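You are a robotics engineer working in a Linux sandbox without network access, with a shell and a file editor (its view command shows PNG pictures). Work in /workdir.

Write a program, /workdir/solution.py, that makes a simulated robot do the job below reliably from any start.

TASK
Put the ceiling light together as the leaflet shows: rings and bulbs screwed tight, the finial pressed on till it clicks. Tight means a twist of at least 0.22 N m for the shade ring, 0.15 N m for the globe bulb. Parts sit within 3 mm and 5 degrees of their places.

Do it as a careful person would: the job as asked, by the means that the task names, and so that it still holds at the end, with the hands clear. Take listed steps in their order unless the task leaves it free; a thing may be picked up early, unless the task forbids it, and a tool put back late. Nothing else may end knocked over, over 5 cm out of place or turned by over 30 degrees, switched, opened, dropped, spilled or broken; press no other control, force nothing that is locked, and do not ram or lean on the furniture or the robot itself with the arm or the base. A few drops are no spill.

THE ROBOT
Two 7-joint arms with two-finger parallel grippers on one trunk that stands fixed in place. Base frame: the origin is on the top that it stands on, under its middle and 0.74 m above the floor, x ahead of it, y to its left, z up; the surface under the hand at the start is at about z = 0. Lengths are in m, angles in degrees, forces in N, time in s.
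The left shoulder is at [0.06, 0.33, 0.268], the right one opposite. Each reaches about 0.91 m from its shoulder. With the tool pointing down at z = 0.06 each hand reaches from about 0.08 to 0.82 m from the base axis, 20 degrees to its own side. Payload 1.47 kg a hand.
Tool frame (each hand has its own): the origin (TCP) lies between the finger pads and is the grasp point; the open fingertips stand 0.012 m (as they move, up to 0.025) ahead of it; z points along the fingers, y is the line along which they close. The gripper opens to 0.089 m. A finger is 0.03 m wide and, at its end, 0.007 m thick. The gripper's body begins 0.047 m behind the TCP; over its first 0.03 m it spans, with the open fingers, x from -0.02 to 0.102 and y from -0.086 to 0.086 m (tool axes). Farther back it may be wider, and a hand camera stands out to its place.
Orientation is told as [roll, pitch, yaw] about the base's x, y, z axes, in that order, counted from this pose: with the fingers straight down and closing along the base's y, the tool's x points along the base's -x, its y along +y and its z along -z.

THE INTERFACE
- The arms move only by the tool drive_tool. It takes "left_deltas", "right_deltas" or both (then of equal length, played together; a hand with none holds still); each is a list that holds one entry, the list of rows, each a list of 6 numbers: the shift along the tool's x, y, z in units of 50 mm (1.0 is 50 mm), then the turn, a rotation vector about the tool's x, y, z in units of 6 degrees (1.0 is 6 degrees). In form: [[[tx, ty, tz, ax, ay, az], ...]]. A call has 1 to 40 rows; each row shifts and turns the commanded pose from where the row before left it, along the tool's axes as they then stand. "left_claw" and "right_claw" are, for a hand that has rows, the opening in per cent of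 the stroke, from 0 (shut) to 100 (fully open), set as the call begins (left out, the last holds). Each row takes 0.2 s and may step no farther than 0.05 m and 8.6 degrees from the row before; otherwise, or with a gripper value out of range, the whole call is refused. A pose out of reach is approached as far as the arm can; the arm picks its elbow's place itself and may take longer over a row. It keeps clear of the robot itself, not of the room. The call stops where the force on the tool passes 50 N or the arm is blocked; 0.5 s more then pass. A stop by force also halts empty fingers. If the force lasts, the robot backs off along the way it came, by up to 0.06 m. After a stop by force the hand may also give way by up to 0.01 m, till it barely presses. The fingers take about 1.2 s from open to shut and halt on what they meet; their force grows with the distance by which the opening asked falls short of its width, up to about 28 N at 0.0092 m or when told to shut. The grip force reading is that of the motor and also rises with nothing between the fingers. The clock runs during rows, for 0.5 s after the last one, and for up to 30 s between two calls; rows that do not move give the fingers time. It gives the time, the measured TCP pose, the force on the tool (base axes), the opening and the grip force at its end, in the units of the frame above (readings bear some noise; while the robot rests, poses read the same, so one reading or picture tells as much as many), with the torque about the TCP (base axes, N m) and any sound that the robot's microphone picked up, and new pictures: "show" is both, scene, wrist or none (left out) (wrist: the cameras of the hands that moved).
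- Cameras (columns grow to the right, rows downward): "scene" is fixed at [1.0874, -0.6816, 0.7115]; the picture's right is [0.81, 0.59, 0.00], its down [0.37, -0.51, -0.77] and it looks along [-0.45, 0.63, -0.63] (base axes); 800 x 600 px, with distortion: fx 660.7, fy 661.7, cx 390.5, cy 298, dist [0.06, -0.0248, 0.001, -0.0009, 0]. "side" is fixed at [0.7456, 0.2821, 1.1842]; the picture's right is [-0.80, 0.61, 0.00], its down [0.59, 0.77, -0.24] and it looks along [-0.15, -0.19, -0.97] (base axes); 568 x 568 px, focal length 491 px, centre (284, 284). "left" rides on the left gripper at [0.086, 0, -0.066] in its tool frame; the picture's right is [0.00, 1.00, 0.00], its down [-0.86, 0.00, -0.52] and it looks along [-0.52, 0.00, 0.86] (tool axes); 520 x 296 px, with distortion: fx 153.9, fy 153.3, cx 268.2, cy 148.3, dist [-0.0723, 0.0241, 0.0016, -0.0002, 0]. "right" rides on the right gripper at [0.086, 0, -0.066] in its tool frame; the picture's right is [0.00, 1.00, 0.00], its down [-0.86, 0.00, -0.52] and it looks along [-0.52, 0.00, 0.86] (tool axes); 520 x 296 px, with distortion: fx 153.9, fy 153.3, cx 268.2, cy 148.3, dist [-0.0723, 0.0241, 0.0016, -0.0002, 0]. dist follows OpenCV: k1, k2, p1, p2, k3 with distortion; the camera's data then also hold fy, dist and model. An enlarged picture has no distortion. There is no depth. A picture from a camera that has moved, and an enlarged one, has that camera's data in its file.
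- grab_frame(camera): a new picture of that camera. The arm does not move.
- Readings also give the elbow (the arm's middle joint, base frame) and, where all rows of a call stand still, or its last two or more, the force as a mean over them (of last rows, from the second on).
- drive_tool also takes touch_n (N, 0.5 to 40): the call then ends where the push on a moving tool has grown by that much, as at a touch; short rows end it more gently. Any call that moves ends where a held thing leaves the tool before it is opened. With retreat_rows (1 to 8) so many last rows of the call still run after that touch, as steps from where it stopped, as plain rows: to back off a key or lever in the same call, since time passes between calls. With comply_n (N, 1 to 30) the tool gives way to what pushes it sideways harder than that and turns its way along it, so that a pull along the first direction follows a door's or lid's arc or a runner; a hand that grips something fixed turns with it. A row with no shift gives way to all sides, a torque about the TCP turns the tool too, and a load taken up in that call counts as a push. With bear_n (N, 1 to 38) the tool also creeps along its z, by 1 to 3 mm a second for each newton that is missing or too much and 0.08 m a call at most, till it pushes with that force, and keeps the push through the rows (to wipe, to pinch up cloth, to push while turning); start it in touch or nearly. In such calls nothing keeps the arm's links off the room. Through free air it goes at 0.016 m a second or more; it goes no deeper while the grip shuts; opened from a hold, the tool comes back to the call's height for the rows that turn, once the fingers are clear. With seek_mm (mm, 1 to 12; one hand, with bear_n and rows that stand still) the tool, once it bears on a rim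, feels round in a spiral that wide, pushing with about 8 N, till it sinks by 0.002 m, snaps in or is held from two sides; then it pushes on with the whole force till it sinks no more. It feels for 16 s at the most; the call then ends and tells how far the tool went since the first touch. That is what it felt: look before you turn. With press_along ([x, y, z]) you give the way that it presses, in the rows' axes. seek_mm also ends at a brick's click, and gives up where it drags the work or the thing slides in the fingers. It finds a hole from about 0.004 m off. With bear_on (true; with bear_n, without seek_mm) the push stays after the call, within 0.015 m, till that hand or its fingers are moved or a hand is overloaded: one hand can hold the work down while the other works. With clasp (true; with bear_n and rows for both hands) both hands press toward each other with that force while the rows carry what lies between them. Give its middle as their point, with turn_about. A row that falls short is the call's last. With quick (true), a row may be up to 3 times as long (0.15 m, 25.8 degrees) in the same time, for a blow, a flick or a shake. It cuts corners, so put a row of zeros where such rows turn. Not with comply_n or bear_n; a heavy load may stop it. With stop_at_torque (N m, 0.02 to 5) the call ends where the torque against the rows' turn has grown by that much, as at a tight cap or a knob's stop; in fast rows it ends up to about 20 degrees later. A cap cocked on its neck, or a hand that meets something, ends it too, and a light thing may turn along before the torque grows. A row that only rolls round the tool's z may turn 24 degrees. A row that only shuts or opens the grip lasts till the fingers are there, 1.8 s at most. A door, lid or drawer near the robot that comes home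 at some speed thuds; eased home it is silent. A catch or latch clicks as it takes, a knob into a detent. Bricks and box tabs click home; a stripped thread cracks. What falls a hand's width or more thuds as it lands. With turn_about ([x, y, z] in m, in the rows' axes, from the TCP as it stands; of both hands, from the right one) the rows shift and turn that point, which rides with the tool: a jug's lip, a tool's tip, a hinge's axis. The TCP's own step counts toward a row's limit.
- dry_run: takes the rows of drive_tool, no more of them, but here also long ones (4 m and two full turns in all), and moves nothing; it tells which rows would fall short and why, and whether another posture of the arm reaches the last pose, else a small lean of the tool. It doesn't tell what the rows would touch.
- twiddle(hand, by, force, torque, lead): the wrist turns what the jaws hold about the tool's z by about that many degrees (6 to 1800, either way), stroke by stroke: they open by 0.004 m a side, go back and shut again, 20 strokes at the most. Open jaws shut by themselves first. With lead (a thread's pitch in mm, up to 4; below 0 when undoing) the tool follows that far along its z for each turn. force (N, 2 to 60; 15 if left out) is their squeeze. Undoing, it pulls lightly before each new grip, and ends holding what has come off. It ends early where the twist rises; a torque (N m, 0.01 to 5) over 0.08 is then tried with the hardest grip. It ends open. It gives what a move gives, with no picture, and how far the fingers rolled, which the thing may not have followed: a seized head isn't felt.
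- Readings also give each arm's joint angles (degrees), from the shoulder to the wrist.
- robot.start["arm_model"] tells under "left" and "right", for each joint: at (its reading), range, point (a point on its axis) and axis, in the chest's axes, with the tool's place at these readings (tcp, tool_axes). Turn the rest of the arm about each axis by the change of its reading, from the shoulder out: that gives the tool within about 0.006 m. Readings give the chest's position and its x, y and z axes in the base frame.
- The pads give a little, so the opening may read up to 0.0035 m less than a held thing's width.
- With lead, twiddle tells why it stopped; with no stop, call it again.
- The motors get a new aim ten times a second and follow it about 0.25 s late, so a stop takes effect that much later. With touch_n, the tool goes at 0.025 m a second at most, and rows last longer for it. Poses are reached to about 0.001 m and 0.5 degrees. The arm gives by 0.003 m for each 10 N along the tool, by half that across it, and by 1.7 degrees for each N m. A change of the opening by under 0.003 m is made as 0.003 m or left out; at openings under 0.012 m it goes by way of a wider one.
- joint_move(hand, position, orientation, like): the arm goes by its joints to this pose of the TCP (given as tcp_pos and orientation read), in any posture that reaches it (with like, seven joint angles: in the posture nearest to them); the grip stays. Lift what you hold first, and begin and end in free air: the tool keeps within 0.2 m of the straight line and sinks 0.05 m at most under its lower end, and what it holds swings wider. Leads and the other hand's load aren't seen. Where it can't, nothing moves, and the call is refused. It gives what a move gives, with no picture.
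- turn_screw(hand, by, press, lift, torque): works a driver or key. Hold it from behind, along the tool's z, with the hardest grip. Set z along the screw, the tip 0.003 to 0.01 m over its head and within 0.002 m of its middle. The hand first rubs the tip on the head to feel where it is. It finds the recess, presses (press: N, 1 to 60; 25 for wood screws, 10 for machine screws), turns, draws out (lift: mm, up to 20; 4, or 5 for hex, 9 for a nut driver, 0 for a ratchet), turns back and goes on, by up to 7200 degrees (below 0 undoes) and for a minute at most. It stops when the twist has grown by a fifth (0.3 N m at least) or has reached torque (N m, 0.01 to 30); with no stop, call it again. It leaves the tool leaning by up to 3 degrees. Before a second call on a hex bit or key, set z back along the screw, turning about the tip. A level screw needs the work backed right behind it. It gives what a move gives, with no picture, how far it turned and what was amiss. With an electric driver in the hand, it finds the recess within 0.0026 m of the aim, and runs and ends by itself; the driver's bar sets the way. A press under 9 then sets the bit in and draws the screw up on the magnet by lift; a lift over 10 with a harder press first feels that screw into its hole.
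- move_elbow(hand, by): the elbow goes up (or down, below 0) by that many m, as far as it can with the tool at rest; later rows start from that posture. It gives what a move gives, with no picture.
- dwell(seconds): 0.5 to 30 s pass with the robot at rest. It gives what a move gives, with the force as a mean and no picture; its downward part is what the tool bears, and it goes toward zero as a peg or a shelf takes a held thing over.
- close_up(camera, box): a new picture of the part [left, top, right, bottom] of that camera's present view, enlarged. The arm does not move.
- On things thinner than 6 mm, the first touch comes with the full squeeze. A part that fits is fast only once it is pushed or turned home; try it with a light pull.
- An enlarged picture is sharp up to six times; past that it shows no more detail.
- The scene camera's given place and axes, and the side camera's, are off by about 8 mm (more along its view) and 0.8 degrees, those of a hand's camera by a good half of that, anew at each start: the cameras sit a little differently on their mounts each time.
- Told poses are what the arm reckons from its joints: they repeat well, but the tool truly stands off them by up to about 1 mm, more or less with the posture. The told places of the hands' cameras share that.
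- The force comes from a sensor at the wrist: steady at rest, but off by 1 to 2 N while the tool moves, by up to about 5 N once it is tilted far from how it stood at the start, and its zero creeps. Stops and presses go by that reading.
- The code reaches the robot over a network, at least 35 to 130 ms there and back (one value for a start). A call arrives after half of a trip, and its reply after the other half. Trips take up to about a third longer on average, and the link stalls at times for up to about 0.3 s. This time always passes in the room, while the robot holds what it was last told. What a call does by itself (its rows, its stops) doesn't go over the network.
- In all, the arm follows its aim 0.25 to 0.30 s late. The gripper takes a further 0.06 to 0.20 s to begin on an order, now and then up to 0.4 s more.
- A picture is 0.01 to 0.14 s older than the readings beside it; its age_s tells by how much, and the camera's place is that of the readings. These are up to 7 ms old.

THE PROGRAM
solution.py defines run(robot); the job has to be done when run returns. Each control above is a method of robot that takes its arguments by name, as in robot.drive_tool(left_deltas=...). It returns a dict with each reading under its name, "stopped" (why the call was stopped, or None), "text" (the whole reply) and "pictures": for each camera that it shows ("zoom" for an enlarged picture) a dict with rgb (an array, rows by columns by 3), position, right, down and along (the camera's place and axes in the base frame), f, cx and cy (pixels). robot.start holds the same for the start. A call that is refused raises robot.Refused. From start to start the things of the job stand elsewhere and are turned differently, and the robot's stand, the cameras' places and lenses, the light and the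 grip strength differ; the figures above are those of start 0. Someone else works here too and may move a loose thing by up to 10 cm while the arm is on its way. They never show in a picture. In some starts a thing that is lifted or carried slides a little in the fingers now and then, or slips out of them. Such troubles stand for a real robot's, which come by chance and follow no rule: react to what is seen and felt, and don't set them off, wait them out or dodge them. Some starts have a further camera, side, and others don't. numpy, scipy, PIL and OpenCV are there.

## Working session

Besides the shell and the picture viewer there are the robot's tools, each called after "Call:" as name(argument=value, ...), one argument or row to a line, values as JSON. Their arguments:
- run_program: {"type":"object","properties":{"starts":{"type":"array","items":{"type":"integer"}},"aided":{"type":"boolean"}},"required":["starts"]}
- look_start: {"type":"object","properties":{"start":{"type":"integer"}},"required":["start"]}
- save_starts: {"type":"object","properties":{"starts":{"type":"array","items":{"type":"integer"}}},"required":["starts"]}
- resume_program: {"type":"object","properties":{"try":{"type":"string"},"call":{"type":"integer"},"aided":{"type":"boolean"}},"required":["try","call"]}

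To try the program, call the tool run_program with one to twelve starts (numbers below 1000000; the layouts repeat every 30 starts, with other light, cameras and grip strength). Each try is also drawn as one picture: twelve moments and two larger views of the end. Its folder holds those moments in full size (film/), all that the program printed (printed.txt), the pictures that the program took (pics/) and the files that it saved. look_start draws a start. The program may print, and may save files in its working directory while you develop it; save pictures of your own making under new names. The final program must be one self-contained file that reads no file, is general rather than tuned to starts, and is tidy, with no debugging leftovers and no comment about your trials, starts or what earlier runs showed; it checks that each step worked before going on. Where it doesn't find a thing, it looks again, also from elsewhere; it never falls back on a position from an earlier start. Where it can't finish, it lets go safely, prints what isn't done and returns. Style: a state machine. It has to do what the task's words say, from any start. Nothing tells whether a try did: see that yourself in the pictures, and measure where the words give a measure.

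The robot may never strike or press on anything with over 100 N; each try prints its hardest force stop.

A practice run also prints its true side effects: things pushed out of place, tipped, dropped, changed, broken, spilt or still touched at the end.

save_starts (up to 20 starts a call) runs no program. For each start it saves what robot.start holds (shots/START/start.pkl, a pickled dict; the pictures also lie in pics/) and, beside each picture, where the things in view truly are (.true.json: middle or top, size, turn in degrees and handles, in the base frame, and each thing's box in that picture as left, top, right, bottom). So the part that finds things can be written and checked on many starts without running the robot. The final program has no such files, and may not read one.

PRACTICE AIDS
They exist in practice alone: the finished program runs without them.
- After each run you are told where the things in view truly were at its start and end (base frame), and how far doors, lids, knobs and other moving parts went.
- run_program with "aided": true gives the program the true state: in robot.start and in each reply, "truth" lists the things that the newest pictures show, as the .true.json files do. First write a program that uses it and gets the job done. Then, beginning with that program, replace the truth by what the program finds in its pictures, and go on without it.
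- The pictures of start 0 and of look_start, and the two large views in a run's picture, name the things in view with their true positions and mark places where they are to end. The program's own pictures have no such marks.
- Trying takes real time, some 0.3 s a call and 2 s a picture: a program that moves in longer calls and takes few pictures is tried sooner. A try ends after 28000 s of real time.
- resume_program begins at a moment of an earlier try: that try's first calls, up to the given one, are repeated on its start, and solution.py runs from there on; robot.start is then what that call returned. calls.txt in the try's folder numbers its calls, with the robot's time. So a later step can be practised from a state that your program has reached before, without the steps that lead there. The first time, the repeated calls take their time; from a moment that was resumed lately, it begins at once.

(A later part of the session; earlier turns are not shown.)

```bash
cd /workdir; cat src/70_job.py
```

```text
# ---------------------------------------------------------------- the job

# Where the left hand stands to look: x and y from the lamp, its height and its yaw. The right hand mirrors them.
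LAMP_STANDS = ((0.01, -0.02, 0.21, 295), (-0.01, 0.02, 0.25, 120))
SIDE_STANDS = ((-0.02, 0.22, 0.3, 100),)
SEARCH_STANDS = ((-0.1, 0.42, 0.27, 200), (0.08, 0.36, 0.27, 150), (0.08, 0.1, 0.27, 200), (-0.1, 0.12, 0.28, 160))
HALF_TURNS, SIDE_TURNS = np.array([0, 180]), np.array([90, 135, 180, 225, 270])
EASIEST_FIRST = (SHADE, BULB, SLEEVE, RING, TUBE, FINIAL)
SETBACKS_ALLOWED = 16


class State(enum.Enum):
    SURVEY = "survey"
    CHOOSE = "choose"
    SEARCH = "search"
    APPROACH = "approach"
    GRASP = "grasp"
    SET_ASIDE = "set_aside"
    CARRY = "carry"
    INSERT = "insert"
    SCREW = "screw"
    RELEASE = "release"
    PRESS = "press"
    CHECK = "check"
    RECOVER = "recover"
    FINISH = "finish"
    DONE = "done"


class Job:
    """The state machine: each state is a method that gives the next state or raises a Setback."""

    def __init__(self, robot):
        self.rig, self.world = Rig(robot), World()
        self.arm = self.rig.arms[0]
        self.surveyed = False
        self.kind = self.pick = self.place = None
        self.load = self.left_at = self.fastened = None
        self.setbacks, self.shunned = [], []

    def run(self):
        state = State.SURVEY
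        while state is not State.DONE:
            try:
                state = getattr(self, state.value)()
            except (Setback, self.rig.robot.Refused) as trouble:
                self.setbacks.append(str(trouble))
                state = State.RECOVER
            if len(self.setbacks) >= SETBACKS_ALLOWED and state is not State.DONE:
                state = State.FINISH

    # -------- moves and looks that the states share

    def rise(self):
        goal = aloft(self.arm.aim, self.load)
        for _ in range(2):
            if goal.p[2] > self.arm.aim.p[2] + 0.005:
                stopped = self.arm.follow([(self.arm.aim.toward(goal, 0.25), 0.01), (goal, 0.03)], rest=1)
                if stopped:
                    raise Setback(stopped)

    def lift(self):
        """Raise the part just taken. One that could roll off the bench is first brought in from its edge."""
        way = Planner(self.world, self.arm).way_inward(self.load) if self.kind.lying else []
        stopped = way and self.arm.follow([(pose, 0.01) for pose in way])
        if stopped:
            raise Setback(stopped)
        self.rise()

    def travel(self, goal, low=None, rolling=False):
        """Go to a pose in free air, in a posture that suits the work to be done below it."""
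        if not low and norm(self.arm.pose.p - goal.p) < 0.003 and self.arm.pose.degrees_to(goal) < 2:
            return
        self.rise()
        planner = Planner(self.world, self.arm)
        *vias, joints = planner.route(goal, low, rolling, self.load)
        try:
            for via in vias:
                self.arm.fly(via)
            self.arm.fly(joints, goal)
        except self.rig.robot.Refused:
            nearer = aloft(self.arm.aim.toward(goal, 0.3), self.load)
            if planner.room(nearer, self.arm.width) > 0.015 and np.isfinite(planner.stance(nearer).cost):
                self.arm.move(nearer)
            raise

    def use(self, arm):
        """Work with this arm from now on, with the other one out of the way."""
        if arm is not self.arm:
            self.travel(self.arm.lookout)
            self.arm = arm

    def look_from(self, pose):
        self.travel(pose)
        self.arm.hold(opening=FULL_OPENING)
        return self.rig.look_down(self.arm)

    def tour(self, stands, further=0):
        poses = [Pose(self.world.frame.at_height(0).p + [x, y * self.arm.sign, z],
                      tool_axes((yaw + further) * self.arm.sign)) for x, y, z, yaw in stands]
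        return [self.look_from(pose) for pose in poses if self.arm.model.solve(pose) is not None]

    def look_over_bench(self):
        return [self.rig.look_at(self.world.frame.p + [-0.02, y, 0], 0.21) for y in (0, -0.37, 0.37)]

    def look_at_lamp(self, part):
        """Views of a part at the lamp, all made to agree with the hand's camera about the lamp's place."""
        middle = self.world.frame.p + 0.05 * UP
        views = [self.rig.look_at(part.middle, part.shape.reach + 0.015, self.arm),
                 self.rig.look_at(middle, 0.14), self.rig.look_at(middle, 0.14, self.arm)]
        if not self.world.register(views, [part]):
            raise Setback("the lamp doesn't show where it stood")
        return views[:2]

    def measure_load(self, views):
        """Measure how the part sits in the fingers. Tells whether it showed well enough for that."""
        if not self.arm.holds(self.kind):
            raise Setback(f"the {self.kind.name} is not in the fingers")
        views[0].slack = 1e-5
        tries = [(0, (3, 2, 1, 0.7)), (0, (12, 8, 5, 3, 2, 1, 0.7))]
        if len(views) > 1:
            # A long slide down the fingers can be told only with a view from the side.
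            slides = np.arange(0, self.kind.height - self.kind.waist, 0.008) + 0.008
            tries += [(slide, (5, 3, 2, 1, 0.7)) for slide in slides]
        others = self.world.bodies()
        found = [(slide, *refine(self.held.within(Pose(-slide * UP)), views, others, reaches, shift=0.003, swing=0.1))
                 for slide, reaches in tries]
        _, part, fit = max(found, key=lambda entry: entry[2].support - 0.1 * (entry[0] > 0))
        if fit.support > 0.3:
            self.load = part.within(self.arm.pose.inverse())
        return fit.support > 0.3

    @property
    def held(self):
        return self.load.within(self.arm.pose)

    @property
    def post(self):
        return self.place.post.within(self.world.frame)

    @property
    def height(self):
        """The height of the held part's foot over its post's foot."""
        return self.held.pose.p[2] - self.post.pose.p[2]

    def over_post(self, height):
        """The tool's pose that holds the part upright on its post's axis, with its foot at this height."""
        axes = aligning(self.arm.aim.R @ self.load.pose.axis, UP) @ self.arm.aim.R
        return Pose(self.post.point(height) - axes @ self.load.pose.p, axes)

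    def downward(self):
        return (self.arm.aim.R.T @ -UP).tolist()

    def let_go(self):
        self.load = None
        self.arm.hold(opening=self.arm.width + 0.012)
        self.rise()

    def lay_down(self, tool):
        self.travel(aloft(tool, self.load), tool)
        self.arm.follow([(tool.shifted(0.006 * UP), 0.005), (tool.shifted(-0.001 * UP), 0.001)], touch_n=3)
        self.let_go()

    def put_back(self):
        """Set the held part down where it was taken, or leave it on its post if it is on one."""
        if self.world.post_under(self.held):
            self.let_go()
        else:
            self.lay_down(self.pick.tool)

    def look_below(self):
        """Raise the hand a little, as far as the arm reaches, and look around it for the part that it was after."""
        self.arm.follow([(self.arm.aim.shifted(0.04 * UP), 0.03)], rest=1, opening=FULL_OPENING)
        below = self.arm.pose.at_height(0.02).p
        self.world.discover(self.kind, [self.rig.look_at(below, 0.2, arm) for arm in (self.arm, None)])

    def comes_off(self, post):
        """Try with a light pull whether the held part comes off this post. If not, the thread has caught it."""
        caught = self.arm.follow([(self.arm.aim.shifted(0.012 * UP), 0.002)], touch_n=8)
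        if caught:
            self.world.misfits.discard(post)
        return not caught

    def try_another_post(self):
        """The thread hasn't caught the part: take it on to another post, or leave that to a better grasp."""
        self.world.note_misfit(self.kind, self.place.post)
        self.setbacks.append(f"the thread didn't catch the {self.kind.name}")
        posts = self.world.posts_for(self.held)
        onward = can_screw(self.load) and Planner(self.world, self.arm).best_place(self.load, posts)
        return State.CARRY if onward and self.comes_off(self.place.post) else State.RELEASE

    # -------- the states

    def survey(self):
        """Find the lamp, calibrate the cameras on it, and find the leaflet and the parts."""
        further, views, near = -20 * len(self.setbacks), [], []
        for self.arm in self.rig.arms:
            views.append(self.look_from(self.arm.lookout.shifted([0, -0.02 * self.arm.sign * len(self.setbacks), 0])))
        overview = self.rig.overview()
        inward = [self.rig.look_at([*SHARED_AREA.mean(0), 0], 0.25, arm) for arm in self.rig.arms]
        if not self.world.spot_lamp([overview] + inward):
            raise Setback("the canopy doesn't show")
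        bench = self.look_over_bench()
        for arm in self.rig.arms:
            self.use(arm)
            near += self.tour(LAMP_STANDS, further)
            views += self.tour(SIDE_STANDS)
        if not self.world.calibrate(near, bench[0]):
            raise Setback("the canopy can't be measured")
        self.world.find_leaflet([overview] + inward + near)
        for kind in EASIEST_FIRST:
            self.world.discover(kind, views + near + bench)
        self.surveyed = True
        return State.SEARCH if any(map(self.world.missing, LEAFLET_ORDER)) else State.CHOOSE

    def search(self):
        """Look for the missing parts from other places."""
        for arm in sorted(self.rig.arms, key=lambda arm: arm is not self.arm):
            if any(map(self.world.missing, LEAFLET_ORDER)):
                self.use(arm)
                views = self.tour(SEARCH_STANDS[::-1], 25 * (len(self.setbacks) % 4)) + [self.look_from(arm.lookout)]
                views += self.look_over_bench()
                for kind in EASIEST_FIRST:
                    self.world.discover(kind, views)
        if self.kind and not self.world.loose_parts(self.kind):
            self.world.phantoms.clear()
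            raise Setback(f"no {self.kind.name} is to be seen")
        return State.CHOOSE

    def choose(self):
        """Choose the next part in the leaflet's order, the hand and the grasp."""
        self.kind = next(filter(self.world.open_posts, LEAFLET_ORDER), None)
        if not self.kind:
            return State.FINISH
        parts = self.world.loose_parts(self.kind)
        if not parts:
            return State.SEARCH
        parts = [part for part in parts if self.world.headroom(part.skin(0.005)) > 0.012] or parts
        for ignored in ([], self.world.loose):
            planners = [(part, Planner(self.world, arm, ignored + [part]))
                        for part in parts for arm in self.rig.arms_for(part.middle)]
            offers = [pick for part, planner in planners for pick in planner.offers(part, self.shunned)]
            self.pick = (first_of_best_plan(offers, parts, self.world.open_posts(self.kind))
                         or cheapest(pick for part, planner in planners for pick in planner.picks(part, self.shunned)))
            if self.pick:
                self.shunned.append(self.pick)
                return State.APPROACH
        self.setbacks.append(f"no {self.kind.name} lies so that it can be taken")
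        self.world.disbelieve(parts)
        return State.CHOOSE

    def approach(self):
        """Bring the hand just over the part, and see on the way whether the part is still there."""
        part, tool = self.pick.part, self.pick.tool
        self.use(self.pick.arm)
        self.travel(aloft(tool), tool, self.world.post_under(part) and can_screw(as_held(part, tool)))
        self.arm.hold(opening=self.pick.opening)
        around = [self.rig.look_at(part.middle, 0.15, arm) for arm in (self.arm, None)]
        self.world.review([other for other in self.world.loose
                           if other is not part and norm(other.middle - part.middle) < 0.15], around)
        self.aim_at_part(around[1:])
        tips = self.pick.tool.outward(hand_points(self.pick.opening))[:, 2].min()
        self.arm.move(self.pick.tool.shifted((self.pick.part.skin(0.005)[:, 2].max() + 0.02 - tips) * UP))
        self.aim_at_part([self.rig.look_at(part.middle, 0.1)])
        return State.GRASP

    def aim_at_part(self, further_views):
        """Measure the chosen part closely and adapt the grasp to it."""
        before = self.pick.part
        close = self.rig.look_at(before.middle, self.kind.reach + 0.02, self.arm)
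        close.slack = 1e-5
        part = self.world.follow(before, [close] + further_views)
        if part and norm(part.middle - before.middle) < 0.008:
            planner = Planner(self.world, self.arm, [part])
            meant = self.pick.tool.shifted(part.middle - before.middle)
            tool = min((tool for _, tool, _ in planner.grasps(part)), default=None,
                       key=lambda tool: tool.degrees_to(meant) + norm(tool.p - meant.p) / 0.01)
            if tool and tool.degrees_to(meant) < 12:
                self.pick = self.pick._replace(part=part, tool=tool)
                return
        raise Setback(f"the {self.kind.name} doesn't lie as it did")

    def grasp(self):
        """Go down around the part, shut the fingers and lift it."""
        part, tool = self.pick.part, self.pick.tool
        self.arm.follow([(tool.at_height(self.arm.aim.p[2]), 0.004), (tool, 0.004)], touch_n=4)
        if self.arm.pose.p[2] > tool.p[2] + 0.003:
            raise Setback("the fingers met something on their way down")
        self.arm.hold(opening=0)
        self.world.loose.remove(part)
        if not self.arm.holds(self.pick):
            self.arm.hold(opening=self.pick.opening)
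            raise Setback(f"the fingers didn't close on the {self.kind.name}")
        self.load, self.fastened = as_held(part, self.arm.pose), None
        post = self.world.post_under(part)
        if not post:
            self.world.misfits.clear()
        elif post is self.pick.post and can_screw(self.load):
            self.place = Place(0, post, tool)
            self.look_at_lamp(part)
            return State.SCREW
        elif not self.comes_off(post):
            raise Setback(f"the {self.kind.name} doesn't come off its post")
        self.lift()
        return State.CARRY if self.pick.post else State.SET_ASIDE

    def set_aside(self):
        """Lay a part that can't be fitted from this grasp where it is easy to take."""
        spot = Planner(self.world, self.arm).clear_spot(self.pick.part, self.pick.tool)
        self.setbacks.append(f"the {self.kind.name} couldn't be fitted as it was held")
        self.lay_down((spot or self.pick).tool)
        self.look_below()
        return State.CHOOSE

    def carry(self):
        """Bring the part over its post and line it up by what the cameras show of both."""
        self.rise()
        self.measure_load([self.rig.look_at(self.held.middle, self.kind.reach + 0.015, self.arm)])
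        planner, posts = Planner(self.world, self.arm), self.world.posts_for(self.held)
        self.place = (planner.best_place(self.load, [post for post in posts if post is self.pick.post])
                      or planner.best_place(self.load, posts))
        if not self.place:
            return State.SET_ASIDE
        self.travel(aloft(self.place.tool, self.load), self.place.tool, can_screw(self.load))
        mouth = self.post.shape.height
        self.arm.move(self.over_post(mouth + 0.02))
        if not self.measure_load(self.look_at_lamp(self.held)):
            raise Setback(f"the {self.kind.name} doesn't show in the fingers")
        self.arm.move(self.over_post(mouth + 0.005), step=0.006)
        return State.INSERT

    def insert(self):
        """Lower the part onto its post, feeling for the way in if it catches."""
        self.rig.sounds.clear()
        kind, rest = self.kind, self.kind.home + self.kind.thread
        stages = [(self.post.shape.height - 0.005, 0.002), (rest + 0.004, 0.005), (kind.home - 0.003, 0.0015)]
        for feel in (4, 6, None):
            self.arm.follow([(self.arm.aim.shifted((height - self.height) * UP), step)
                             for height, step in stages if height < self.height] or [(self.arm.aim, 1)], touch_n=4)
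            if feel and self.height > rest + 0.003 and self.arm.holds(kind):
                self.arm.hold(2, bear_n=7, seek_mm=feel, press_along=self.downward())
            if not self.arm.holds(kind):
                raise Setback(f"the {kind.name} left the fingers")
            if kind.pitch and self.height < rest - kind.thread / 2:
                return self.try_another_post()
            if self.height < rest + 0.003:
                return State.SCREW if can_screw(self.load) else State.RELEASE
        raise Setback(f"the {kind.name} doesn't go onto its post")

    def screw(self):
        """Turn the part stroke by stroke till it resists, then tighten it. If it binds early, turn it back."""
        arm, kind, height = self.arm, self.kind, self.height
        about = Pose(self.load.point(kind.waist), aligning(UP, -self.load.pose.axis))
        to_turn, slack_twist = 360 * (kind.thread / kind.pitch + 1.5), arm.reading("ft_torque")[2]
        while to_turn > 0:
            stroke, before = arm.model.roll_left(arm.joints), arm.pose.p[2]
            resists = stroke and arm.twist(stroke, about, step=16, bear_n=4, stop_at_torque=0.42 * kind.twist)
            height, to_turn = max(height + arm.pose.p[2] - before, kind.home), to_turn - max(stroke, 60)
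            twist = resists and self.tighten(about, slack_twist)
            if twist:
                if height < kind.home + 0.6 * kind.thread:
                    self.fastened = f"tightened to {twist:.2f} N m"
                    return State.RELEASE
                arm.twist(-arm.model.roll_left(arm.joints, -1), about, bear_n=2)
            arm.hold(opening=kind.width + 0.01)
            arm.move(Pose(self.post.point(height + kind.waist + TOP_GRIP), aligning(arm.aim.axis, -UP) @ arm.aim.R))
            arm.twist(-arm.model.roll_left(arm.joints, -1), rest=1)
            slack_twist = arm.reading("ft_torque")[2]
            arm.hold(opening=0)
            about = Pose()
            self.load = Body(kind, Pose(self.post.point(height))).within(arm.pose.inverse())
            if not arm.holds(kind):
                raise Setback(f"the fingers lost the {kind.name}")
        return self.try_another_post()

    def tighten(self, about, slack_twist):
        """Turn on degree by degree till the twist, which chatters, averages what the part needs. Gives that mean."""
        felt = collections.deque(np.zeros(5), maxlen=5)
        for _ in range(45):
            self.arm.twist(1.0, about, rest=1)
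            felt.append(self.arm.reading("ft_torque")[2] - slack_twist)
            if np.mean(felt) >= self.kind.twist:
                return np.mean(felt)
        return None

    def listen_for_click(self):
        self.fastened = "clicked home" if self.rig.heard("snap", "click") else None
        return self.fastened

    def release(self):
        """Open the fingers and take the hand off the part."""
        height = np.clip(self.height, self.kind.home, self.kind.home + self.kind.thread * (not self.fastened))
        self.left_at = Body(self.kind, Pose(self.post.point(height)))
        self.let_go()
        if self.kind is FINIAL:
            self.listen_for_click()
        return State.CHECK

    def press(self):
        """Press the finial home with the shut fingertips, ever harder, till it clicks."""
        arm, tips = self.arm, finger_reach(0) * UP
        top = self.kind.home + self.kind.height + tips[2]
        outward = heading(bearing_of(self.post.pose.p - arm.model.points[1]))
        yaws = bearing_of(outward) + HALF_TURNS
        self.travel(Planner(self.world, arm).stand_over([self.post.point(top + 0.03)], yaws))
        self.look_at_lamp(self.kind.at_home(self.post))
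        arm.hold(opening=0)
        arm.move(Pose(self.post.point(top + 0.012), arm.aim.R))
        arm.follow([(arm.aim.shifted(-0.016 * UP), 0.002)], touch_n=4)
        touch, pushed = arm.pose.outward(tips), np.zeros(3)
        for count in range(22):
            force, stray = arm.reading("ft_force"), arm.pose.outward(tips) - touch
            if self.listen_for_click() or norm(stray) > 0.006:
                break
            # The arm gives outward as the push grows, and a finial that sticks is rocked a little.
            step = (0.00015 * force - 0.7 * stray) * [1, 1, 0] - (force[2] < 39) * 0.0025 * (UP + 0.25 * outward)
            step += (force[2] > 30) * 0.002 * heading(90 * count)
            pushed += step
            if arm.push(step):
                break
        arm.push(0.004 * UP - pushed, rows=4)
        self.listen_for_click()
        self.rise()
        arm.hold(opening=FULL_OPENING)
        return State.CHECK

    def check(self):
        """See whether the part sits in its place; in doubt, look from another side too."""
        kind, post = self.kind, self.place.post
        for last in (False, True):
            views = self.look_at_lamp(self.left_at)
            part, fit = self.world.measure(self.left_at, views)
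            x, y, z = part.middle - kind.at_home(self.post).middle
            # A click or a twist has told more than a picture can.
            doubt = 0.005 if self.fastened else 0.003
            in_place = fit.support > 0.3 and max(np.hypot(x, y), abs(z)) < doubt and part.tilt < 5
            if in_place and (self.fastened or not (kind.pitch or kind is FINIAL)):
                print(f"Fitted: {kind.name}, {self.fastened or 'seated'}.")
                self.world.note_fitted(kind, post)
                self.setbacks, self.shunned = [], []
                return State.CHOOSE
            if last or fit.support > 0.5 and not self.fastened and self.world.post_under(part):
                break
            yaws = bearing_of(-self.arm.pose.R[:, 0]) + SIDE_TURNS
            stands = np.linspace(self.post.pose.p, self.world.frame.p + 0.02 * UP, 4)[:3] + 0.19 * UP
            self.travel(Planner(self.world, self.arm).stand_over(stands, yaws))
        self.setbacks.append(f"the {kind.name} isn't home yet")
        if kind is FINIAL and self.world.post_under(part):
            return State.PRESS
        if fit.support > 0.3:
            self.world.loose.append(part)
        return State.CHOOSE

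    def recover(self):
        """After a setback, try again with the part in the hand, or free the hand and see how things lie."""
        self.rig.call("dwell", seconds=1.5)
        self.arm.aim = self.arm.pose
        if not self.surveyed:
            return State.SURVEY
        if self.load and self.arm.width > 0.0015:
            on_post = self.world.post_under(self.held)
            if len(self.setbacks) % 3 and self.arm.holds(self.kind) and not on_post:
                return State.CARRY
            self.put_back()
        self.load = None
        self.rise()
        if self.kind and self.world.missing(self.kind):
            self.look_below()
        for leaflet in self.world.leaflet:
            views = [self.rig.look_at(leaflet.middle, 0.27, arm) for arm in (self.arm, None)]
            self.world.measure_leaflet([leaflet], views)
        return State.CHOOSE

    def finish(self):
        """Let go of anything held, take the hands away and tell how the job stands."""
        for step in (lambda: self.load and self.put_back(), lambda: self.travel(self.arm.lookout)):
            try:
                step()
            except (Setback, self.rig.robot.Refused) as trouble:
                self.setbacks.append(str(trouble))
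        left = [f"{len(self.world.open_posts(kind))} x {kind.name}" for kind in LEAFLET_ORDER
                if self.world.open_posts(kind)]
        if left:
            print(f"Not fitted: {', '.join(left)}. Last trouble: {self.setbacks[-1]}.")
        else:
            print("The light is put together.")
        return State.DONE


def run(robot):
    Job(robot).run()
```

Call:
run_program(
  starts=[270,271,272,273,274,275,276,277,278,279],
)

```text
start 270: the program ran to its end; ended at 1152 s after 634 calls; force stops 0; side effects: none; picture: runs/050_start270/film.png
truly, at the start (base frame, m): socket sleeve middle [0.677, -0.224, 0.029], turned -97.0 degrees; enamel shade middle [0.67, -0.354, 0.028], turned -174.0 degrees; socket sleeve middle [0.579, -0.155, 0.029], turned 167.0 degrees; enamel shade middle [0.412, -0.362, 0.028], turned 81.0 degrees; socket sleeve middle [0.498, -0.208, 0.029], turned 48.0 degrees; enamel shade middle [0.436, 0.458, 0.028], turned -39.0 degrees; stem tube middle [0.425, -0.185, 0.053], turned 90.0 degrees; shade ring middle [0.574, 0.323, 0.02], turned 4.0 degrees; shade ring middle [0.569, 0.421, 0.02], turned 92.0 degrees; shade ring middle [0.68, 0.325, 0.02], turned 90.0 degrees; globe bulb middle [0.431, 0.212, 0.031], turned -75.0 degrees; globe bulb middle [0.565, 0.235, 0.05], turned 90.0 degrees; globe bulb middle [0.498, 0.268, 0.031], turned 66.0 degrees; finial middle [0.67, 0.461, 0.023], turned -35.0 degrees; light leaflet middle [0.213, 0.012, 0.133], turned 101.0 degrees; lamp canopy middle [0.55, 0.03, 0.068], turned 90.0 degrees
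truly, at the end (base frame, m): socket sleeve middle [0.601, 0.111, 0.049], turned 151.0 degrees; enamel shade middle [0.458, 0.036, 0.081], turned -115.0 degrees; socket sleeve middle [0.457, 0.036, 0.049], turned -151.0 degrees; enamel shade middle [0.595, -0.052, 0.081], turned 17.0 degrees; socket sleeve middle [0.593, -0.052, 0.049], turned 90.0 degrees; enamel shade middle [0.602, 0.111, 0.081], turned -42.0 degrees; stem tube middle [0.55, 0.031, 0.073], turned 56.0 degrees; shade ring middle [0.601, 0.11, 0.077], turned -25.0 degrees; shade ring middle [0.594, -0.052, 0.077], turned 157.0 degrees; shade ring middle [0.457, 0.035, 0.077], turned -55.0 degrees; globe bulb middle [0.457, 0.035, 0.109], turned 147.0 degrees; globe bulb middle [0.601, 0.11, 0.109], turned -98.0 degrees; globe bulb middle [0.594, -0.052, 0.109], turned -158.0 degrees; finial middle [0.55, 0.031, 0.131], turned 94.0 degrees; drop cloth middle [0.222, 0.59, 0.025], its own corners [[0.142, 0.687, 0.007], [0.189, 0.593, 0.001], [0.14, 0.512, 0.04], [0.304, 0.586, 0.003]], 16% lying open
Fitted: socket sleeve, seated.
Fitted: socket sleeve, seated.
Fitted: socket sleeve, seated.
Fitted: stem tube, seated.
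Fitted: finial, clicked home.
Fitted: enamel shade, seated.
Fitted: enamel shade, seated.
Fitted: enamel shade, seated.
Fitted: shade ring, tightened to 0.51 N m.
Fitted: shade ring, tightened to 0.43 N m.
Fitted: shade ring, tightened to 0.47 N m.
Fitted: globe bulb, tightened to 0.24 N m.
Fitted: globe bulb, tightened to 0.24 N m.
Fitted: globe bulb, tightened to 0.24 N m.
The light is put together.

start 271: the program ran to its end; ended at 1002 s after 566 calls; force stops 0; side effects: none; picture: runs/050_start271/film.png
truly, at the start (base frame, m): socket sleeve middle [0.692, -0.229, 0.029], turned -52.0 degrees; enamel shade middle [0.666, -0.468, 0.026], turned 72.0 degrees; socket sleeve middle [0.588, -0.235, 0.029], turned 90.0 degrees; enamel shade middle [0.423, -0.39, 0.028], turned -171.0 degrees; socket sleeve middle [0.505, -0.26, 0.029], turned 94.0 degrees; enamel shade middle [0.467, 0.335, 0.028], turned 90.0 degrees; stem tube middle [0.425, -0.235, 0.053], turned 90.0 degrees; shade ring middle [0.577, 0.263, 0.02], turned 175.0 degrees; shade ring middle [0.652, 0.433, 0.016], turned 29.0 degrees; shade ring middle [0.68, 0.275, 0.02], turned 90.0 degrees; globe bulb middle [0.665, 0.185, 0.05], turned 90.0 degrees; globe bulb middle [0.565, 0.185, 0.05], turned 90.0 degrees; globe bulb middle [0.465, 0.185, 0.05], turned 90.0 degrees; finial middle [0.68, 0.362, 0.029], turned 90.0 degrees; light leaflet middle [0.226, -0.033, 0.133], turned 90.0 degrees; lamp canopy middle [0.55, -0.02, 0.068], turned 90.0 degrees
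truly, at the end (base frame, m): socket sleeve middle [0.594, -0.104, 0.049], turned -54.0 degrees; enamel shade middle [0.457, -0.017, 0.081], turned 176.0 degrees; socket sleeve middle [0.457, -0.016, 0.049], turned 87.0 degrees; enamel shade middle [0.594, -0.103, 0.081], turned 157.0 degrees; socket sleeve middle [0.601, 0.058, 0.049], turned 121.0 degrees; enamel shade middle [0.6, 0.059, 0.081], turned 87.0 degrees; stem tube middle [0.551, -0.021, 0.073], turned 97.0 degrees; shade ring middle [0.6, 0.059, 0.077], turned -152.0 degrees; shade ring middle [0.594, -0.104, 0.077], turned -145.0 degrees; shade ring middle [0.456, -0.017, 0.077], turned -118.0 degrees; globe bulb middle [0.456, -0.017, 0.109], turned 141.0 degrees; globe bulb middle [0.6, 0.059, 0.109], turned -70.0 degrees; globe bulb middle [0.594, -0.104, 0.109], turned 157.0 degrees; finial middle [0.55, -0.021, 0.131], turned 27.0 degrees; drop cloth middle [0.222, 0.54, 0.025], its own corners [[0.142, 0.637, 0.007], [0.19, 0.543, 0.001], [0.141, 0.462, 0.04], [0.304, 0.536, 0.003]], 16% lying open
Fitted: socket sleeve, seated.
Fitted: socket sleeve, seated.
Fitted: socket sleeve, seated.
Fitted: stem tube, seated.
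Fitted: finial, clicked home.
Fitted: enamel shade, seated.
Fitted: enamel shade, seated.
Fitted: enamel shade, seated.
Fitted: shade ring, tightened to 0.56 N m.
Fitted: shade ring, tightened to 0.48 N m.
Fitted: shade ring, tightened to 0.45 N m.
Fitted: globe bulb, tightened to 0.23 N m.
Fitted: globe bulb, tightened to 0.24 N m.
Fitted: globe bulb, tightened to 0.24 N m.
The light is put together.

start 272: the program ran to its end; ended at 1054 s after 611 calls; force stops 0; side effects: none; picture: runs/050_start272/film.png
truly, at the start (base frame, m): socket sleeve middle [0.711, -0.167, 0.029], turned 141.0 degrees; enamel shade middle [0.637, -0.291, 0.028], turned 90.0 degrees; socket sleeve middle [0.588, -0.185, 0.029], turned 90.0 degrees; enamel shade middle [0.421, -0.382, 0.028], turned -171.0 degrees; socket sleeve middle [0.506, -0.185, 0.029], turned 90.0 degrees; enamel shade middle [0.432, 0.415, 0.028], turned -115.0 degrees; stem tube middle [0.425, -0.185, 0.053], turned 90.0 degrees; shade ring middle [0.595, 0.325, 0.02], turned 90.0 degrees; shade ring middle [0.567, 0.41, 0.02], turned 173.0 degrees; shade ring middle [0.519, 0.224, 0.02], turned -145.0 degrees; globe bulb middle [0.665, 0.235, 0.05], turned 90.0 degrees; globe bulb middle [0.424, 0.293, 0.031], turned 127.0 degrees; globe bulb middle [0.437, 0.209, 0.031], turned -79.0 degrees; finial middle [0.724, 0.41, 0.023], turned 48.0 degrees; light leaflet middle [0.208, -0.038, 0.133], turned 82.0 degrees; lamp canopy middle [0.55, 0.03, 0.068], turned 90.0 degrees
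truly, at the end (base frame, m): socket sleeve middle [0.6, 0.112, 0.049], turned 168.0 degrees; enamel shade middle [0.458, 0.032, 0.081], turned -153.0 degrees; socket sleeve middle [0.596, -0.051, 0.049], turned 89.0 degrees; enamel shade middle [0.597, -0.052, 0.081], turned -6.0 degrees; socket sleeve middle [0.457, 0.032, 0.049], turned 133.0 degrees; enamel shade middle [0.599, 0.111, 0.081], turned -118.0 degrees; stem tube middle [0.551, 0.031, 0.073], turned 48.0 degrees; shade ring middle [0.6, 0.111, 0.077], turned 140.0 degrees; shade ring middle [0.457, 0.032, 0.077], turned -32.0 degrees; shade ring middle [0.596, -0.052, 0.077], turned -35.0 degrees; globe bulb middle [0.457, 0.032, 0.109], turned -83.0 degrees; globe bulb middle [0.6, 0.111, 0.109], turned -158.0 degrees; globe bulb middle [0.596, -0.052, 0.109], turned -114.0 degrees; finial middle [0.551, 0.03, 0.131], turned 105.0 degrees; drop cloth middle [0.222, 0.59, 0.025], its own corners [[0.142, 0.687, 0.007], [0.19, 0.593, 0.001], [0.141, 0.512, 0.04], [0.304, 0.586, 0.003]], 16% lying open
Fitted: socket sleeve, seated.
Fitted: socket sleeve, seated.
Fitted: socket sleeve, seated.
Fitted: stem tube, seated.
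Fitted: finial, clicked home.
Fitted: enamel shade, seated.
Fitted: enamel shade, seated.
Fitted: enamel shade, seated.
Fitted: shade ring, tightened to 0.44 N m.
Fitted: shade ring, tightened to 0.42 N m.
Fitted: shade ring, tightened to 0.48 N m.
Fitted: globe bulb, tightened to 0.24 N m.
Fitted: globe bulb, tightened to 0.24 N m.
Fitted: globe bulb, tightened to 0.23 N m.
The light is put together.

start 273: the program ran to its end; ended at 1088 s after 653 calls; force stops 0; side effects: none; picture: runs/050_start273/film.png
truly, at the start (base frame, m): socket sleeve middle [0.719, -0.198, 0.029], turned 7.0 degrees; enamel shade middle [0.649, -0.38, 0.028], turned 30.0 degrees; socket sleeve middle [0.601, -0.197, 0.029], turned -93.0 degrees; enamel shade middle [0.44, -0.296, 0.028], turned -91.0 degrees; socket sleeve middle [0.506, -0.185, 0.029], turned 90.0 degrees; enamel shade middle [0.412, 0.436, 0.028], turned 169.0 degrees; stem tube middle [0.425, -0.185, 0.053], turned 90.0 degrees; shade ring middle [0.595, 0.325, 0.02], turned 90.0 degrees; shade ring middle [0.606, 0.507, 0.008], turned 90.0 degrees; shade ring middle [0.68, 0.325, 0.02], turned 90.0 degrees; globe bulb middle [0.665, 0.235, 0.05], turned 90.0 degrees; globe bulb middle [0.605, 0.255, 0.031], turned -3.0 degrees; globe bulb middle [0.413, 0.29, 0.031], turned 157.0 degrees; finial middle [0.686, 0.449, 0.023], turned -43.0 degrees; light leaflet middle [0.202, -0.059, 0.133], turned 95.0 degrees; drop cloth middle [0.222, 0.59, 0.025], its own corners [[0.142, 0.687, 0.007], [0.19, 0.593, 0.001], [0.141, 0.512, 0.04], [0.304, 0.586, 0.003]], 16% lying open
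truly, at the end (base frame, m): socket sleeve middle [0.455, 0.034, 0.049], turned 48.0 degrees; enamel shade middle [0.455, 0.035, 0.081], turned 146.0 degrees; socket sleeve middle [0.593, -0.053, 0.049], turned -96.0 degrees; enamel shade middle [0.593, -0.052, 0.081], turned -143.0 degrees; socket sleeve middle [0.6, 0.111, 0.049], turned 72.0 degrees; enamel shade middle [0.598, 0.11, 0.081], turned 163.0 degrees; stem tube middle [0.55, 0.03, 0.073], turned 144.0 degrees; shade ring middle [0.593, -0.052, 0.077], turned -115.0 degrees; shade ring middle [0.599, 0.11, 0.077], turned 93.0 degrees; shade ring middle [0.455, 0.034, 0.077], turned -120.0 degrees; globe bulb middle [0.455, 0.034, 0.109], turned -62.0 degrees; globe bulb middle [0.599, 0.11, 0.109], turned 99.0 degrees; globe bulb middle [0.593, -0.052, 0.109], turned -113.0 degrees; finial middle [0.549, 0.031, 0.131], turned 94.0 degrees; drop cloth middle [0.222, 0.59, 0.025], its own corners [[0.142, 0.687, 0.007], [0.19, 0.593, 0.001], [0.141, 0.512, 0.04], [0.304, 0.586, 0.003]], 16% lying open
Fitted: socket sleeve, seated.
Fitted: socket sleeve, seated.
Fitted: socket sleeve, seated.
Fitted: stem tube, seated.
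Fitted: finial, clicked home.
Fitted: enamel shade, seated.
Fitted: enamel shade, seated.
Fitted: enamel shade, seated.
Fitted: shade ring, tightened to 0.52 N m.
Fitted: shade ring, tightened to 0.44 N m.
Fitted: shade ring, tightened to 0.47 N m.
Fitted: globe bulb, tightened to 0.23 N m.
Fitted: globe bulb, tightened to 0.24 N m.
Fitted: globe bulb, tightened to 0.23 N m.
The light is put together.

start 274: the program ran to its end; ended at 1004 s after 595 calls; force stops 0; side effects: none; picture: runs/050_start274/film.png
truly, at the start (base frame, m): socket sleeve middle [0.71, -0.211, 0.029], turned -145.0 degrees; enamel shade middle [0.668, -0.385, 0.028], turned -110.0 degrees; socket sleeve middle [0.619, -0.164, 0.029], turned -166.0 degrees; enamel shade middle [0.429, -0.417, 0.026], turned 177.0 degrees; socket sleeve middle [0.502, -0.167, 0.029], turned -169.0 degrees; enamel shade middle [0.456, 0.45, 0.028], turned 1.0 degrees; stem tube middle [0.425, -0.185, 0.053], turned 90.0 degrees; shade ring middle [0.595, 0.325, 0.02], turned 90.0 degrees; shade ring middle [0.635, 0.497, 0.008], turned 138.0 degrees; shade ring middle [0.681, 0.312, 0.02], turned 153.0 degrees; globe bulb middle [0.665, 0.235, 0.05], turned 90.0 degrees; globe bulb middle [0.565, 0.235, 0.05], turned 90.0 degrees; globe bulb middle [0.486, 0.265, 0.031], turned -80.0 degrees; finial middle [0.688, 0.375, 0.023], turned -60.0 degrees; drop cloth middle [0.222, 0.59, 0.025], its own corners [[0.142, 0.687, 0.007], [0.19, 0.593, 0.001], [0.141, 0.512, 0.04], [0.304, 0.586, 0.003]], 16% lying open; light leaflet middle [0.217, 0.012, 0.133], turned 96.0 degrees
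truly, at the end (base frame, m): socket sleeve middle [0.601, 0.111, 0.049], turned -162.0 degrees; enamel shade middle [0.458, 0.034, 0.081], turned -52.0 degrees; socket sleeve middle [0.595, -0.052, 0.049], turned -153.0 degrees; enamel shade middle [0.595, -0.052, 0.081], turned 131.0 degrees; socket sleeve middle [0.458, 0.034, 0.049], turned -127.0 degrees; enamel shade middle [0.602, 0.11, 0.081], turned -122.0 degrees; stem tube middle [0.551, 0.031, 0.073], turned 91.0 degrees; shade ring middle [0.457, 0.034, 0.077], turned -99.0 degrees; shade ring middle [0.601, 0.11, 0.077], turned 170.0 degrees; shade ring middle [0.595, -0.052, 0.077], turned 173.0 degrees; globe bulb middle [0.457, 0.034, 0.109], turned 158.0 degrees; globe bulb middle [0.601, 0.11, 0.109], turned -52.0 degrees; globe bulb middle [0.595, -0.052, 0.109], turned 140.0 degrees; finial middle [0.551, 0.031, 0.131], turned 27.0 degrees; drop cloth middle [0.222, 0.59, 0.025], its own corners [[0.142, 0.687, 0.007], [0.19, 0.593, 0.001], [0.141, 0.512, 0.04], [0.304, 0.586, 0.003]], 16% lying open
Fitted: socket sleeve, seated.
Fitted: socket sleeve, seated.
Fitted: socket sleeve, seated.
Fitted: stem tube, seated.
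Fitted: finial, clicked home.
Fitted: enamel shade, seated.
Fitted: enamel shade, seated.
Fitted: enamel shade, seated.
Fitted: shade ring, tightened to 0.42 N m.
Fitted: shade ring, tightened to 0.41 N m.
Fitted: shade ring, tightened to 0.44 N m.
Fitted: globe bulb, tightened to 0.23 N m.
Fitted: globe bulb, tightened to 0.23 N m.
Fitted: globe bulb, tightened to 0.24 N m.
The light is put together.

start 275: the program ran to its end; ended at 1084 s after 653 calls; force stops 0; side effects: none; picture: runs/050_start275/film.png
truly, at the start (base frame, m): socket sleeve middle [0.667, -0.221, 0.029], turned 87.0 degrees; enamel shade middle [0.645, -0.393, 0.028], turned 69.0 degrees; socket sleeve middle [0.588, -0.185, 0.029], turned 90.0 degrees; enamel shade middle [0.395, -0.384, 0.028], turned -124.0 degrees; socket sleeve middle [0.501, -0.16, 0.029], turned -154.0 degrees; enamel shade middle [0.414, 0.375, 0.028], turned 5.0 degrees; stem tube middle [0.425, -0.185, 0.053], turned 90.0 degrees; shade ring middle [0.595, 0.325, 0.02], turned 90.0 degrees; shade ring middle [0.623, 0.468, 0.02], turned -82.0 degrees; shade ring middle [0.68, 0.325, 0.02], turned 90.0 degrees; globe bulb middle [0.635, 0.274, 0.031], turned 103.0 degrees; globe bulb middle [0.565, 0.235, 0.05], turned 90.0 degrees; globe bulb middle [0.391, 0.266, 0.028], turned 123.0 degrees; finial middle [0.707, 0.132, 0.023], turned 31.0 degrees; light leaflet middle [0.225, -0.042, 0.133], turned 80.0 degrees; drop cloth middle [0.222, 0.59, 0.025], its own corners [[0.142, 0.687, 0.007], [0.19, 0.593, 0.001], [0.141, 0.512, 0.04], [0.304, 0.586, 0.003]], 16% lying open
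truly, at the end (base frame, m): socket sleeve middle [0.594, -0.053, 0.049], turned 79.0 degrees; enamel shade middle [0.595, -0.053, 0.081], turned -179.0 degrees; socket sleeve middle [0.458, 0.035, 0.049], turned 132.0 degrees; enamel shade middle [0.457, 0.035, 0.081], turned 156.0 degrees; socket sleeve middle [0.602, 0.109, 0.049], turned -160.0 degrees; enamel shade middle [0.602, 0.109, 0.081], turned -2.0 degrees; stem tube middle [0.552, 0.03, 0.073], turned 74.0 degrees; shade ring middle [0.457, 0.034, 0.077], turned -105.0 degrees; shade ring middle [0.602, 0.109, 0.077], turned -80.0 degrees; shade ring middle [0.595, -0.053, 0.077], turned 156.0 degrees; globe bulb middle [0.457, 0.034, 0.109], turned 105.0 degrees; globe bulb middle [0.602, 0.109, 0.109], turned -37.0 degrees; globe bulb middle [0.595, -0.053, 0.109], turned 101.0 degrees; finial middle [0.551, 0.03, 0.131], turned 70.0 degrees; drop cloth middle [0.222, 0.59, 0.025], its own corners [[0.142, 0.687, 0.007], [0.19, 0.593, 0.001], [0.141, 0.512, 0.04], [0.304, 0.586, 0.003]], 16% lying open
Fitted: socket sleeve, seated.
Fitted: socket sleeve, seated.
Fitted: socket sleeve, seated.
Fitted: stem tube, seated.
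Fitted: finial, clicked home.
Fitted: enamel shade, seated.
Fitted: enamel shade, seated.
Fitted: enamel shade, seated.
Fitted: shade ring, tightened to 0.56 N m.
Fitted: shade ring, tightened to 0.51 N m.
Fitted: shade ring, tightened to 0.42 N m.
Fitted: globe bulb, tightened to 0.24 N m.
Fitted: globe bulb, tightened to 0.24 N m.
Fitted: globe bulb, tightened to 0.24 N m.
The light is put together.

start 276: the program ran to its end; ended at 1082 s after 618 calls; force stops 0; side effects: none; picture: runs/050_start276/film.png
truly, at the start (base frame, m): socket sleeve middle [0.724, -0.083, 0.029], turned -160.0 degrees; enamel shade middle [0.674, -0.398, 0.028], turned -53.0 degrees; socket sleeve middle [0.599, -0.243, 0.029], turned 176.0 degrees; enamel shade middle [0.41, -0.331, 0.028], turned 159.0 degrees; socket sleeve middle [0.682, -0.238, 0.029], turned -129.0 degrees; enamel shade middle [0.418, 0.376, 0.028], turned -143.0 degrees; stem tube middle [0.425, -0.185, 0.053], turned 90.0 degrees; shade ring middle [0.595, 0.325, 0.02], turned 90.0 degrees; shade ring middle [0.589, 0.468, 0.02], turned 156.0 degrees; shade ring middle [0.68, 0.325, 0.02], turned 90.0 degrees; globe bulb middle [0.665, 0.235, 0.05], turned 90.0 degrees; globe bulb middle [0.565, 0.235, 0.05], turned 90.0 degrees; globe bulb middle [0.423, 0.236, 0.031], turned -1.0 degrees; finial middle [0.719, 0.399, 0.023], turned -51.0 degrees; light leaflet middle [0.204, 0.045, 0.133], turned 99.0 degrees; lamp canopy middle [0.55, 0.03, 0.068], turned 90.0 degrees
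truly, at the end (base frame, m): socket sleeve middle [0.6, 0.11, 0.049], turned -133.0 degrees; enamel shade middle [0.457, 0.031, 0.081], turned 64.0 degrees; socket sleeve middle [0.595, -0.054, 0.049], turned 174.0 degrees; enamel shade middle [0.596, -0.053, 0.081], turned 110.0 degrees; socket sleeve middle [0.457, 0.031, 0.049], turned -72.0 degrees; enamel shade middle [0.6, 0.109, 0.081], turned 82.0 degrees; stem tube middle [0.551, 0.028, 0.073], turned 67.0 degrees; shade ring middle [0.456, 0.031, 0.077], turned -71.0 degrees; shade ring middle [0.595, -0.054, 0.077], turned 70.0 degrees; shade ring middle [0.599, 0.109, 0.077], turned 96.0 degrees; globe bulb middle [0.456, 0.031, 0.109], turned -112.0 degrees; globe bulb middle [0.599, 0.109, 0.109], turned 83.0 degrees; globe bulb middle [0.595, -0.054, 0.109], turned 154.0 degrees; finial middle [0.55, 0.029, 0.131], turned -129.0 degrees; drop cloth middle [0.222, 0.59, 0.025], its own corners [[0.142, 0.687, 0.007], [0.19, 0.593, 0.001], [0.141, 0.512, 0.04], [0.304, 0.586, 0.003]], 16% lying open
Fitted: socket sleeve, seated.
Fitted: socket sleeve, seated.
Fitted: socket sleeve, seated.
Fitted: stem tube, seated.
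Fitted: finial, clicked home.
Fitted: enamel shade, seated.
Fitted: enamel shade, seated.
Fitted: enamel shade, seated.
Fitted: shade ring, tightened to 0.44 N m.
Fitted: shade ring, tightened to 0.41 N m.
Fitted: shade ring, tightened to 0.51 N m.
Fitted: globe bulb, tightened to 0.24 N m.
Fitted: globe bulb, tightened to 0.24 N m.
Fitted: globe bulb, tightened to 0.23 N m.
The light is put together.

start 277: the program ran to its end; ended at 1168 s after 649 calls; force stops 0; side effects: none; picture: runs/050_start277/film.png
truly, at the start (base frame, m): socket sleeve middle [0.682, -0.159, 0.029], turned 123.0 degrees; enamel shade middle [0.578, -0.408, 0.028], turned -105.0 degrees; socket sleeve middle [0.589, -0.169, 0.029], turned 128.0 degrees; enamel shade middle [0.386, -0.313, 0.028], turned 75.0 degrees; socket sleeve middle [0.506, -0.185, 0.029], turned 90.0 degrees; enamel shade middle [0.428, 0.38, 0.028], turned -152.0 degrees; stem tube middle [0.425, -0.185, 0.053], turned 90.0 degrees; shade ring middle [0.582, 0.329, 0.02], turned 106.0 degrees; shade ring middle [0.653, 0.445, 0.02], turned 97.0 degrees; shade ring middle [0.683, 0.314, 0.02], turned 3.0 degrees; globe bulb middle [0.665, 0.235, 0.05], turned 90.0 degrees; globe bulb middle [0.587, 0.266, 0.031], turned 113.0 degrees; globe bulb middle [0.425, 0.238, 0.031], turned -2.0 degrees; finial middle [0.713, 0.423, 0.023], turned -81.0 degrees; light leaflet middle [0.214, 0.01, 0.133], turned 84.0 degrees; lamp canopy middle [0.55, 0.03, 0.068], turned 90.0 degrees
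truly, at the end (base frame, m): socket sleeve middle [0.456, 0.034, 0.049], turned 120.0 degrees; enamel shade middle [0.457, 0.033, 0.081], turned -61.0 degrees; socket sleeve middle [0.599, 0.11, 0.049], turned -172.0 degrees; enamel shade middle [0.593, -0.052, 0.081], turned 26.0 degrees; socket sleeve middle [0.594, -0.053, 0.049], turned 77.0 degrees; enamel shade middle [0.601, 0.111, 0.081], turned 132.0 degrees; stem tube middle [0.55, 0.03, 0.073], turned 141.0 degrees; shade ring middle [0.594, -0.053, 0.077], turned -69.0 degrees; shade ring middle [0.456, 0.033, 0.077], turned -93.0 degrees; shade ring middle [0.6, 0.11, 0.077], turned 34.0 degrees; globe bulb middle [0.456, 0.033, 0.109], turned -83.0 degrees; globe bulb middle [0.6, 0.11, 0.109], turned 114.0 degrees; globe bulb middle [0.594, -0.053, 0.109], turned 37.0 degrees; finial middle [0.55, 0.03, 0.131], turned 93.0 degrees; drop cloth middle [0.222, 0.59, 0.025], its own corners [[0.142, 0.687, 0.007], [0.189, 0.593, 0.001], [0.14, 0.512, 0.04], [0.304, 0.586, 0.003]], 16% lying open
Fitted: socket sleeve, seated.
Fitted: socket sleeve, seated.
Fitted: socket sleeve, seated.
Fitted: stem tube, seated.
Fitted: finial, clicked home.
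Fitted: enamel shade, seated.
Fitted: enamel shade, seated.
Fitted: enamel shade, seated.
Fitted: shade ring, tightened to 0.45 N m.
Fitted: shade ring, tightened to 0.43 N m.
Fitted: shade ring, tightened to 0.45 N m.
Fitted: globe bulb, tightened to 0.24 N m.
Fitted: globe bulb, tightened to 0.23 N m.
Fitted: globe bulb, tightened to 0.24 N m.
The light is put together.

start 278: the program ran to its end; ended at 1131 s after 655 calls; force stops 0; side effects: none; picture: runs/050_start278/film.png
truly, at the start (base frame, m): socket sleeve middle [0.723, -0.199, 0.029], turned 112.0 degrees; enamel shade middle [0.656, -0.37, 0.028], turned 144.0 degrees; socket sleeve middle [0.602, -0.211, 0.029], turned 179.0 degrees; enamel shade middle [0.378, -0.355, 0.026], turned 47.0 degrees; socket sleeve middle [0.519, -0.185, 0.029], turned -69.0 degrees; enamel shade middle [0.487, 0.439, 0.028], turned 95.0 degrees; stem tube middle [0.425, -0.185, 0.053], turned 90.0 degrees; shade ring middle [0.595, 0.325, 0.02], turned 90.0 degrees; shade ring middle [0.35, 0.308, 0.008], turned -161.0 degrees; shade ring middle [0.68, 0.325, 0.02], turned 90.0 degrees; globe bulb middle [0.496, 0.318, 0.031], turned -155.0 degrees; globe bulb middle [0.525, 0.22, 0.031], turned -107.0 degrees; globe bulb middle [0.407, 0.226, 0.031], turned -34.0 degrees; finial middle [0.705, 0.263, 0.023], turned 174.0 degrees; lamp canopy middle [0.55, 0.03, 0.068], turned 90.0 degrees; light leaflet middle [0.232, 0.02, 0.133], turned 91.0 degrees
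truly, at the end (base frame, m): socket sleeve middle [0.6, 0.111, 0.049], turned 91.0 degrees; enamel shade middle [0.459, 0.032, 0.081], turned -94.0 degrees; socket sleeve middle [0.457, 0.032, 0.049], turned -169.0 degrees; enamel shade middle [0.597, -0.052, 0.081], turned -3.0 degrees; socket sleeve middle [0.597, -0.051, 0.049], turned -90.0 degrees; enamel shade middle [0.601, 0.112, 0.081], turned 162.0 degrees; stem tube middle [0.552, 0.031, 0.073], turned 91.0 degrees; shade ring middle [0.6, 0.111, 0.077], turned 154.0 degrees; shade ring middle [0.596, -0.052, 0.077], turned -32.0 degrees; shade ring middle [0.457, 0.033, 0.077], turned -144.0 degrees; globe bulb middle [0.457, 0.033, 0.109], turned -85.0 degrees; globe bulb middle [0.6, 0.111, 0.109], turned 128.0 degrees; globe bulb middle [0.596, -0.052, 0.109], turned 102.0 degrees; finial middle [0.551, 0.03, 0.131], turned -81.0 degrees; drop cloth middle [0.222, 0.59, 0.025], its own corners [[0.142, 0.687, 0.007], [0.19, 0.593, 0.001], [0.141, 0.512, 0.04], [0.304, 0.586, 0.003]], 16% lying open
Fitted: socket sleeve, seated.
Fitted: socket sleeve, seated.
Fitted: socket sleeve, seated.
Fitted: stem tube, seated.
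Fitted: finial, clicked home.
Fitted: enamel shade, seated.
Fitted: enamel shade, seated.
Fitted: enamel shade, seated.
Fitted: shade ring, tightened to 0.41 N m.
Fitted: shade ring, tightened to 0.43 N m.
Fitted: shade ring, tightened to 0.41 N m.
Fitted: globe bulb, tightened to 0.23 N m.
Fitted: globe bulb, tightened to 0.23 N m.
Fitted: globe bulb, tightened to 0.24 N m.
The light is put together.

start 279: the program ran to its end; ended at 1157 s after 666 calls; force stops 0; side effects: none; picture: runs/050_start279/film.png
truly, at the start (base frame, m): socket sleeve middle [0.671, -0.195, 0.029], turned -111.0 degrees; enamel shade middle [0.629, -0.414, 0.028], turned 1.0 degrees; socket sleeve middle [0.592, -0.268, 0.029], turned -82.0 degrees; enamel shade middle [0.454, -0.474, 0.025], turned -87.0 degrees; socket sleeve middle [0.506, -0.235, 0.029], turned 90.0 degrees; enamel shade middle [0.428, 0.383, 0.028], turned -159.0 degrees; stem tube middle [0.425, -0.235, 0.053], turned 90.0 degrees; shade ring middle [0.595, 0.275, 0.02], turned 90.0 degrees; shade ring middle [0.594, 0.447, 0.014], turned -30.0 degrees; shade ring middle [0.68, 0.275, 0.02], turned 90.0 degrees; globe bulb middle [0.629, 0.215, 0.031], turned 117.0 degrees; globe bulb middle [0.364, 0.234, 0.019], turned 159.0 degrees; globe bulb middle [0.489, 0.218, 0.031], turned -125.0 degrees; finial middle [0.683, 0.334, 0.023], turned 42.0 degrees; light leaflet middle [0.197, 0.017, 0.133], turned 88.0 degrees; lamp canopy middle [0.55, -0.02, 0.068], turned 90.0 degrees
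truly, at the end (base frame, m): socket sleeve middle [0.594, -0.102, 0.049], turned -115.0 degrees; enamel shade middle [0.457, -0.015, 0.081], turned 58.0 degrees; socket sleeve middle [0.456, -0.015, 0.049], turned -84.0 degrees; enamel shade middle [0.594, -0.103, 0.081], turned -18.0 degrees; socket sleeve middle [0.6, 0.059, 0.049], turned 57.0 degrees; enamel shade middle [0.6, 0.059, 0.081], turned -57.0 degrees; stem tube middle [0.55, -0.019, 0.073], turned 92.0 degrees; shade ring middle [0.593, -0.102, 0.077], turned -38.0 degrees; shade ring middle [0.6, 0.06, 0.077], turned -42.0 degrees; shade ring middle [0.456, -0.015, 0.077], turned 138.0 degrees; globe bulb middle [0.456, -0.015, 0.109], turned 94.0 degrees; globe bulb middle [0.6, 0.06, 0.109], turned 174.0 degrees; globe bulb middle [0.593, -0.102, 0.109], turned 36.0 degrees; finial middle [0.55, -0.019, 0.131], turned 93.0 degrees; drop cloth middle [0.222, 0.54, 0.025], its own corners [[0.142, 0.637, 0.007], [0.19, 0.543, 0.001], [0.141, 0.462, 0.04], [0.304, 0.536, 0.003]], 16% lying open
Fitted: socket sleeve, seated.
Fitted: socket sleeve, seated.
Fitted: socket sleeve, seated.
Fitted: stem tube, seated.
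Fitted: finial, clicked home.
Fitted: enamel shade, seated.
Fitted: enamel shade, seated.
Fitted: enamel shade, seated.
Fitted: shade ring, tightened to 0.52 N m.
Fitted: shade ring, tightened to 0.42 N m.
Fitted: shade ring, tightened to 0.46 N m.
Fitted: globe bulb, tightened to 0.24 N m.
Fitted: globe bulb, tightened to 0.23 N m.
Fitted: globe bulb, tightened to 0.23 N m.
The light is put together.
```

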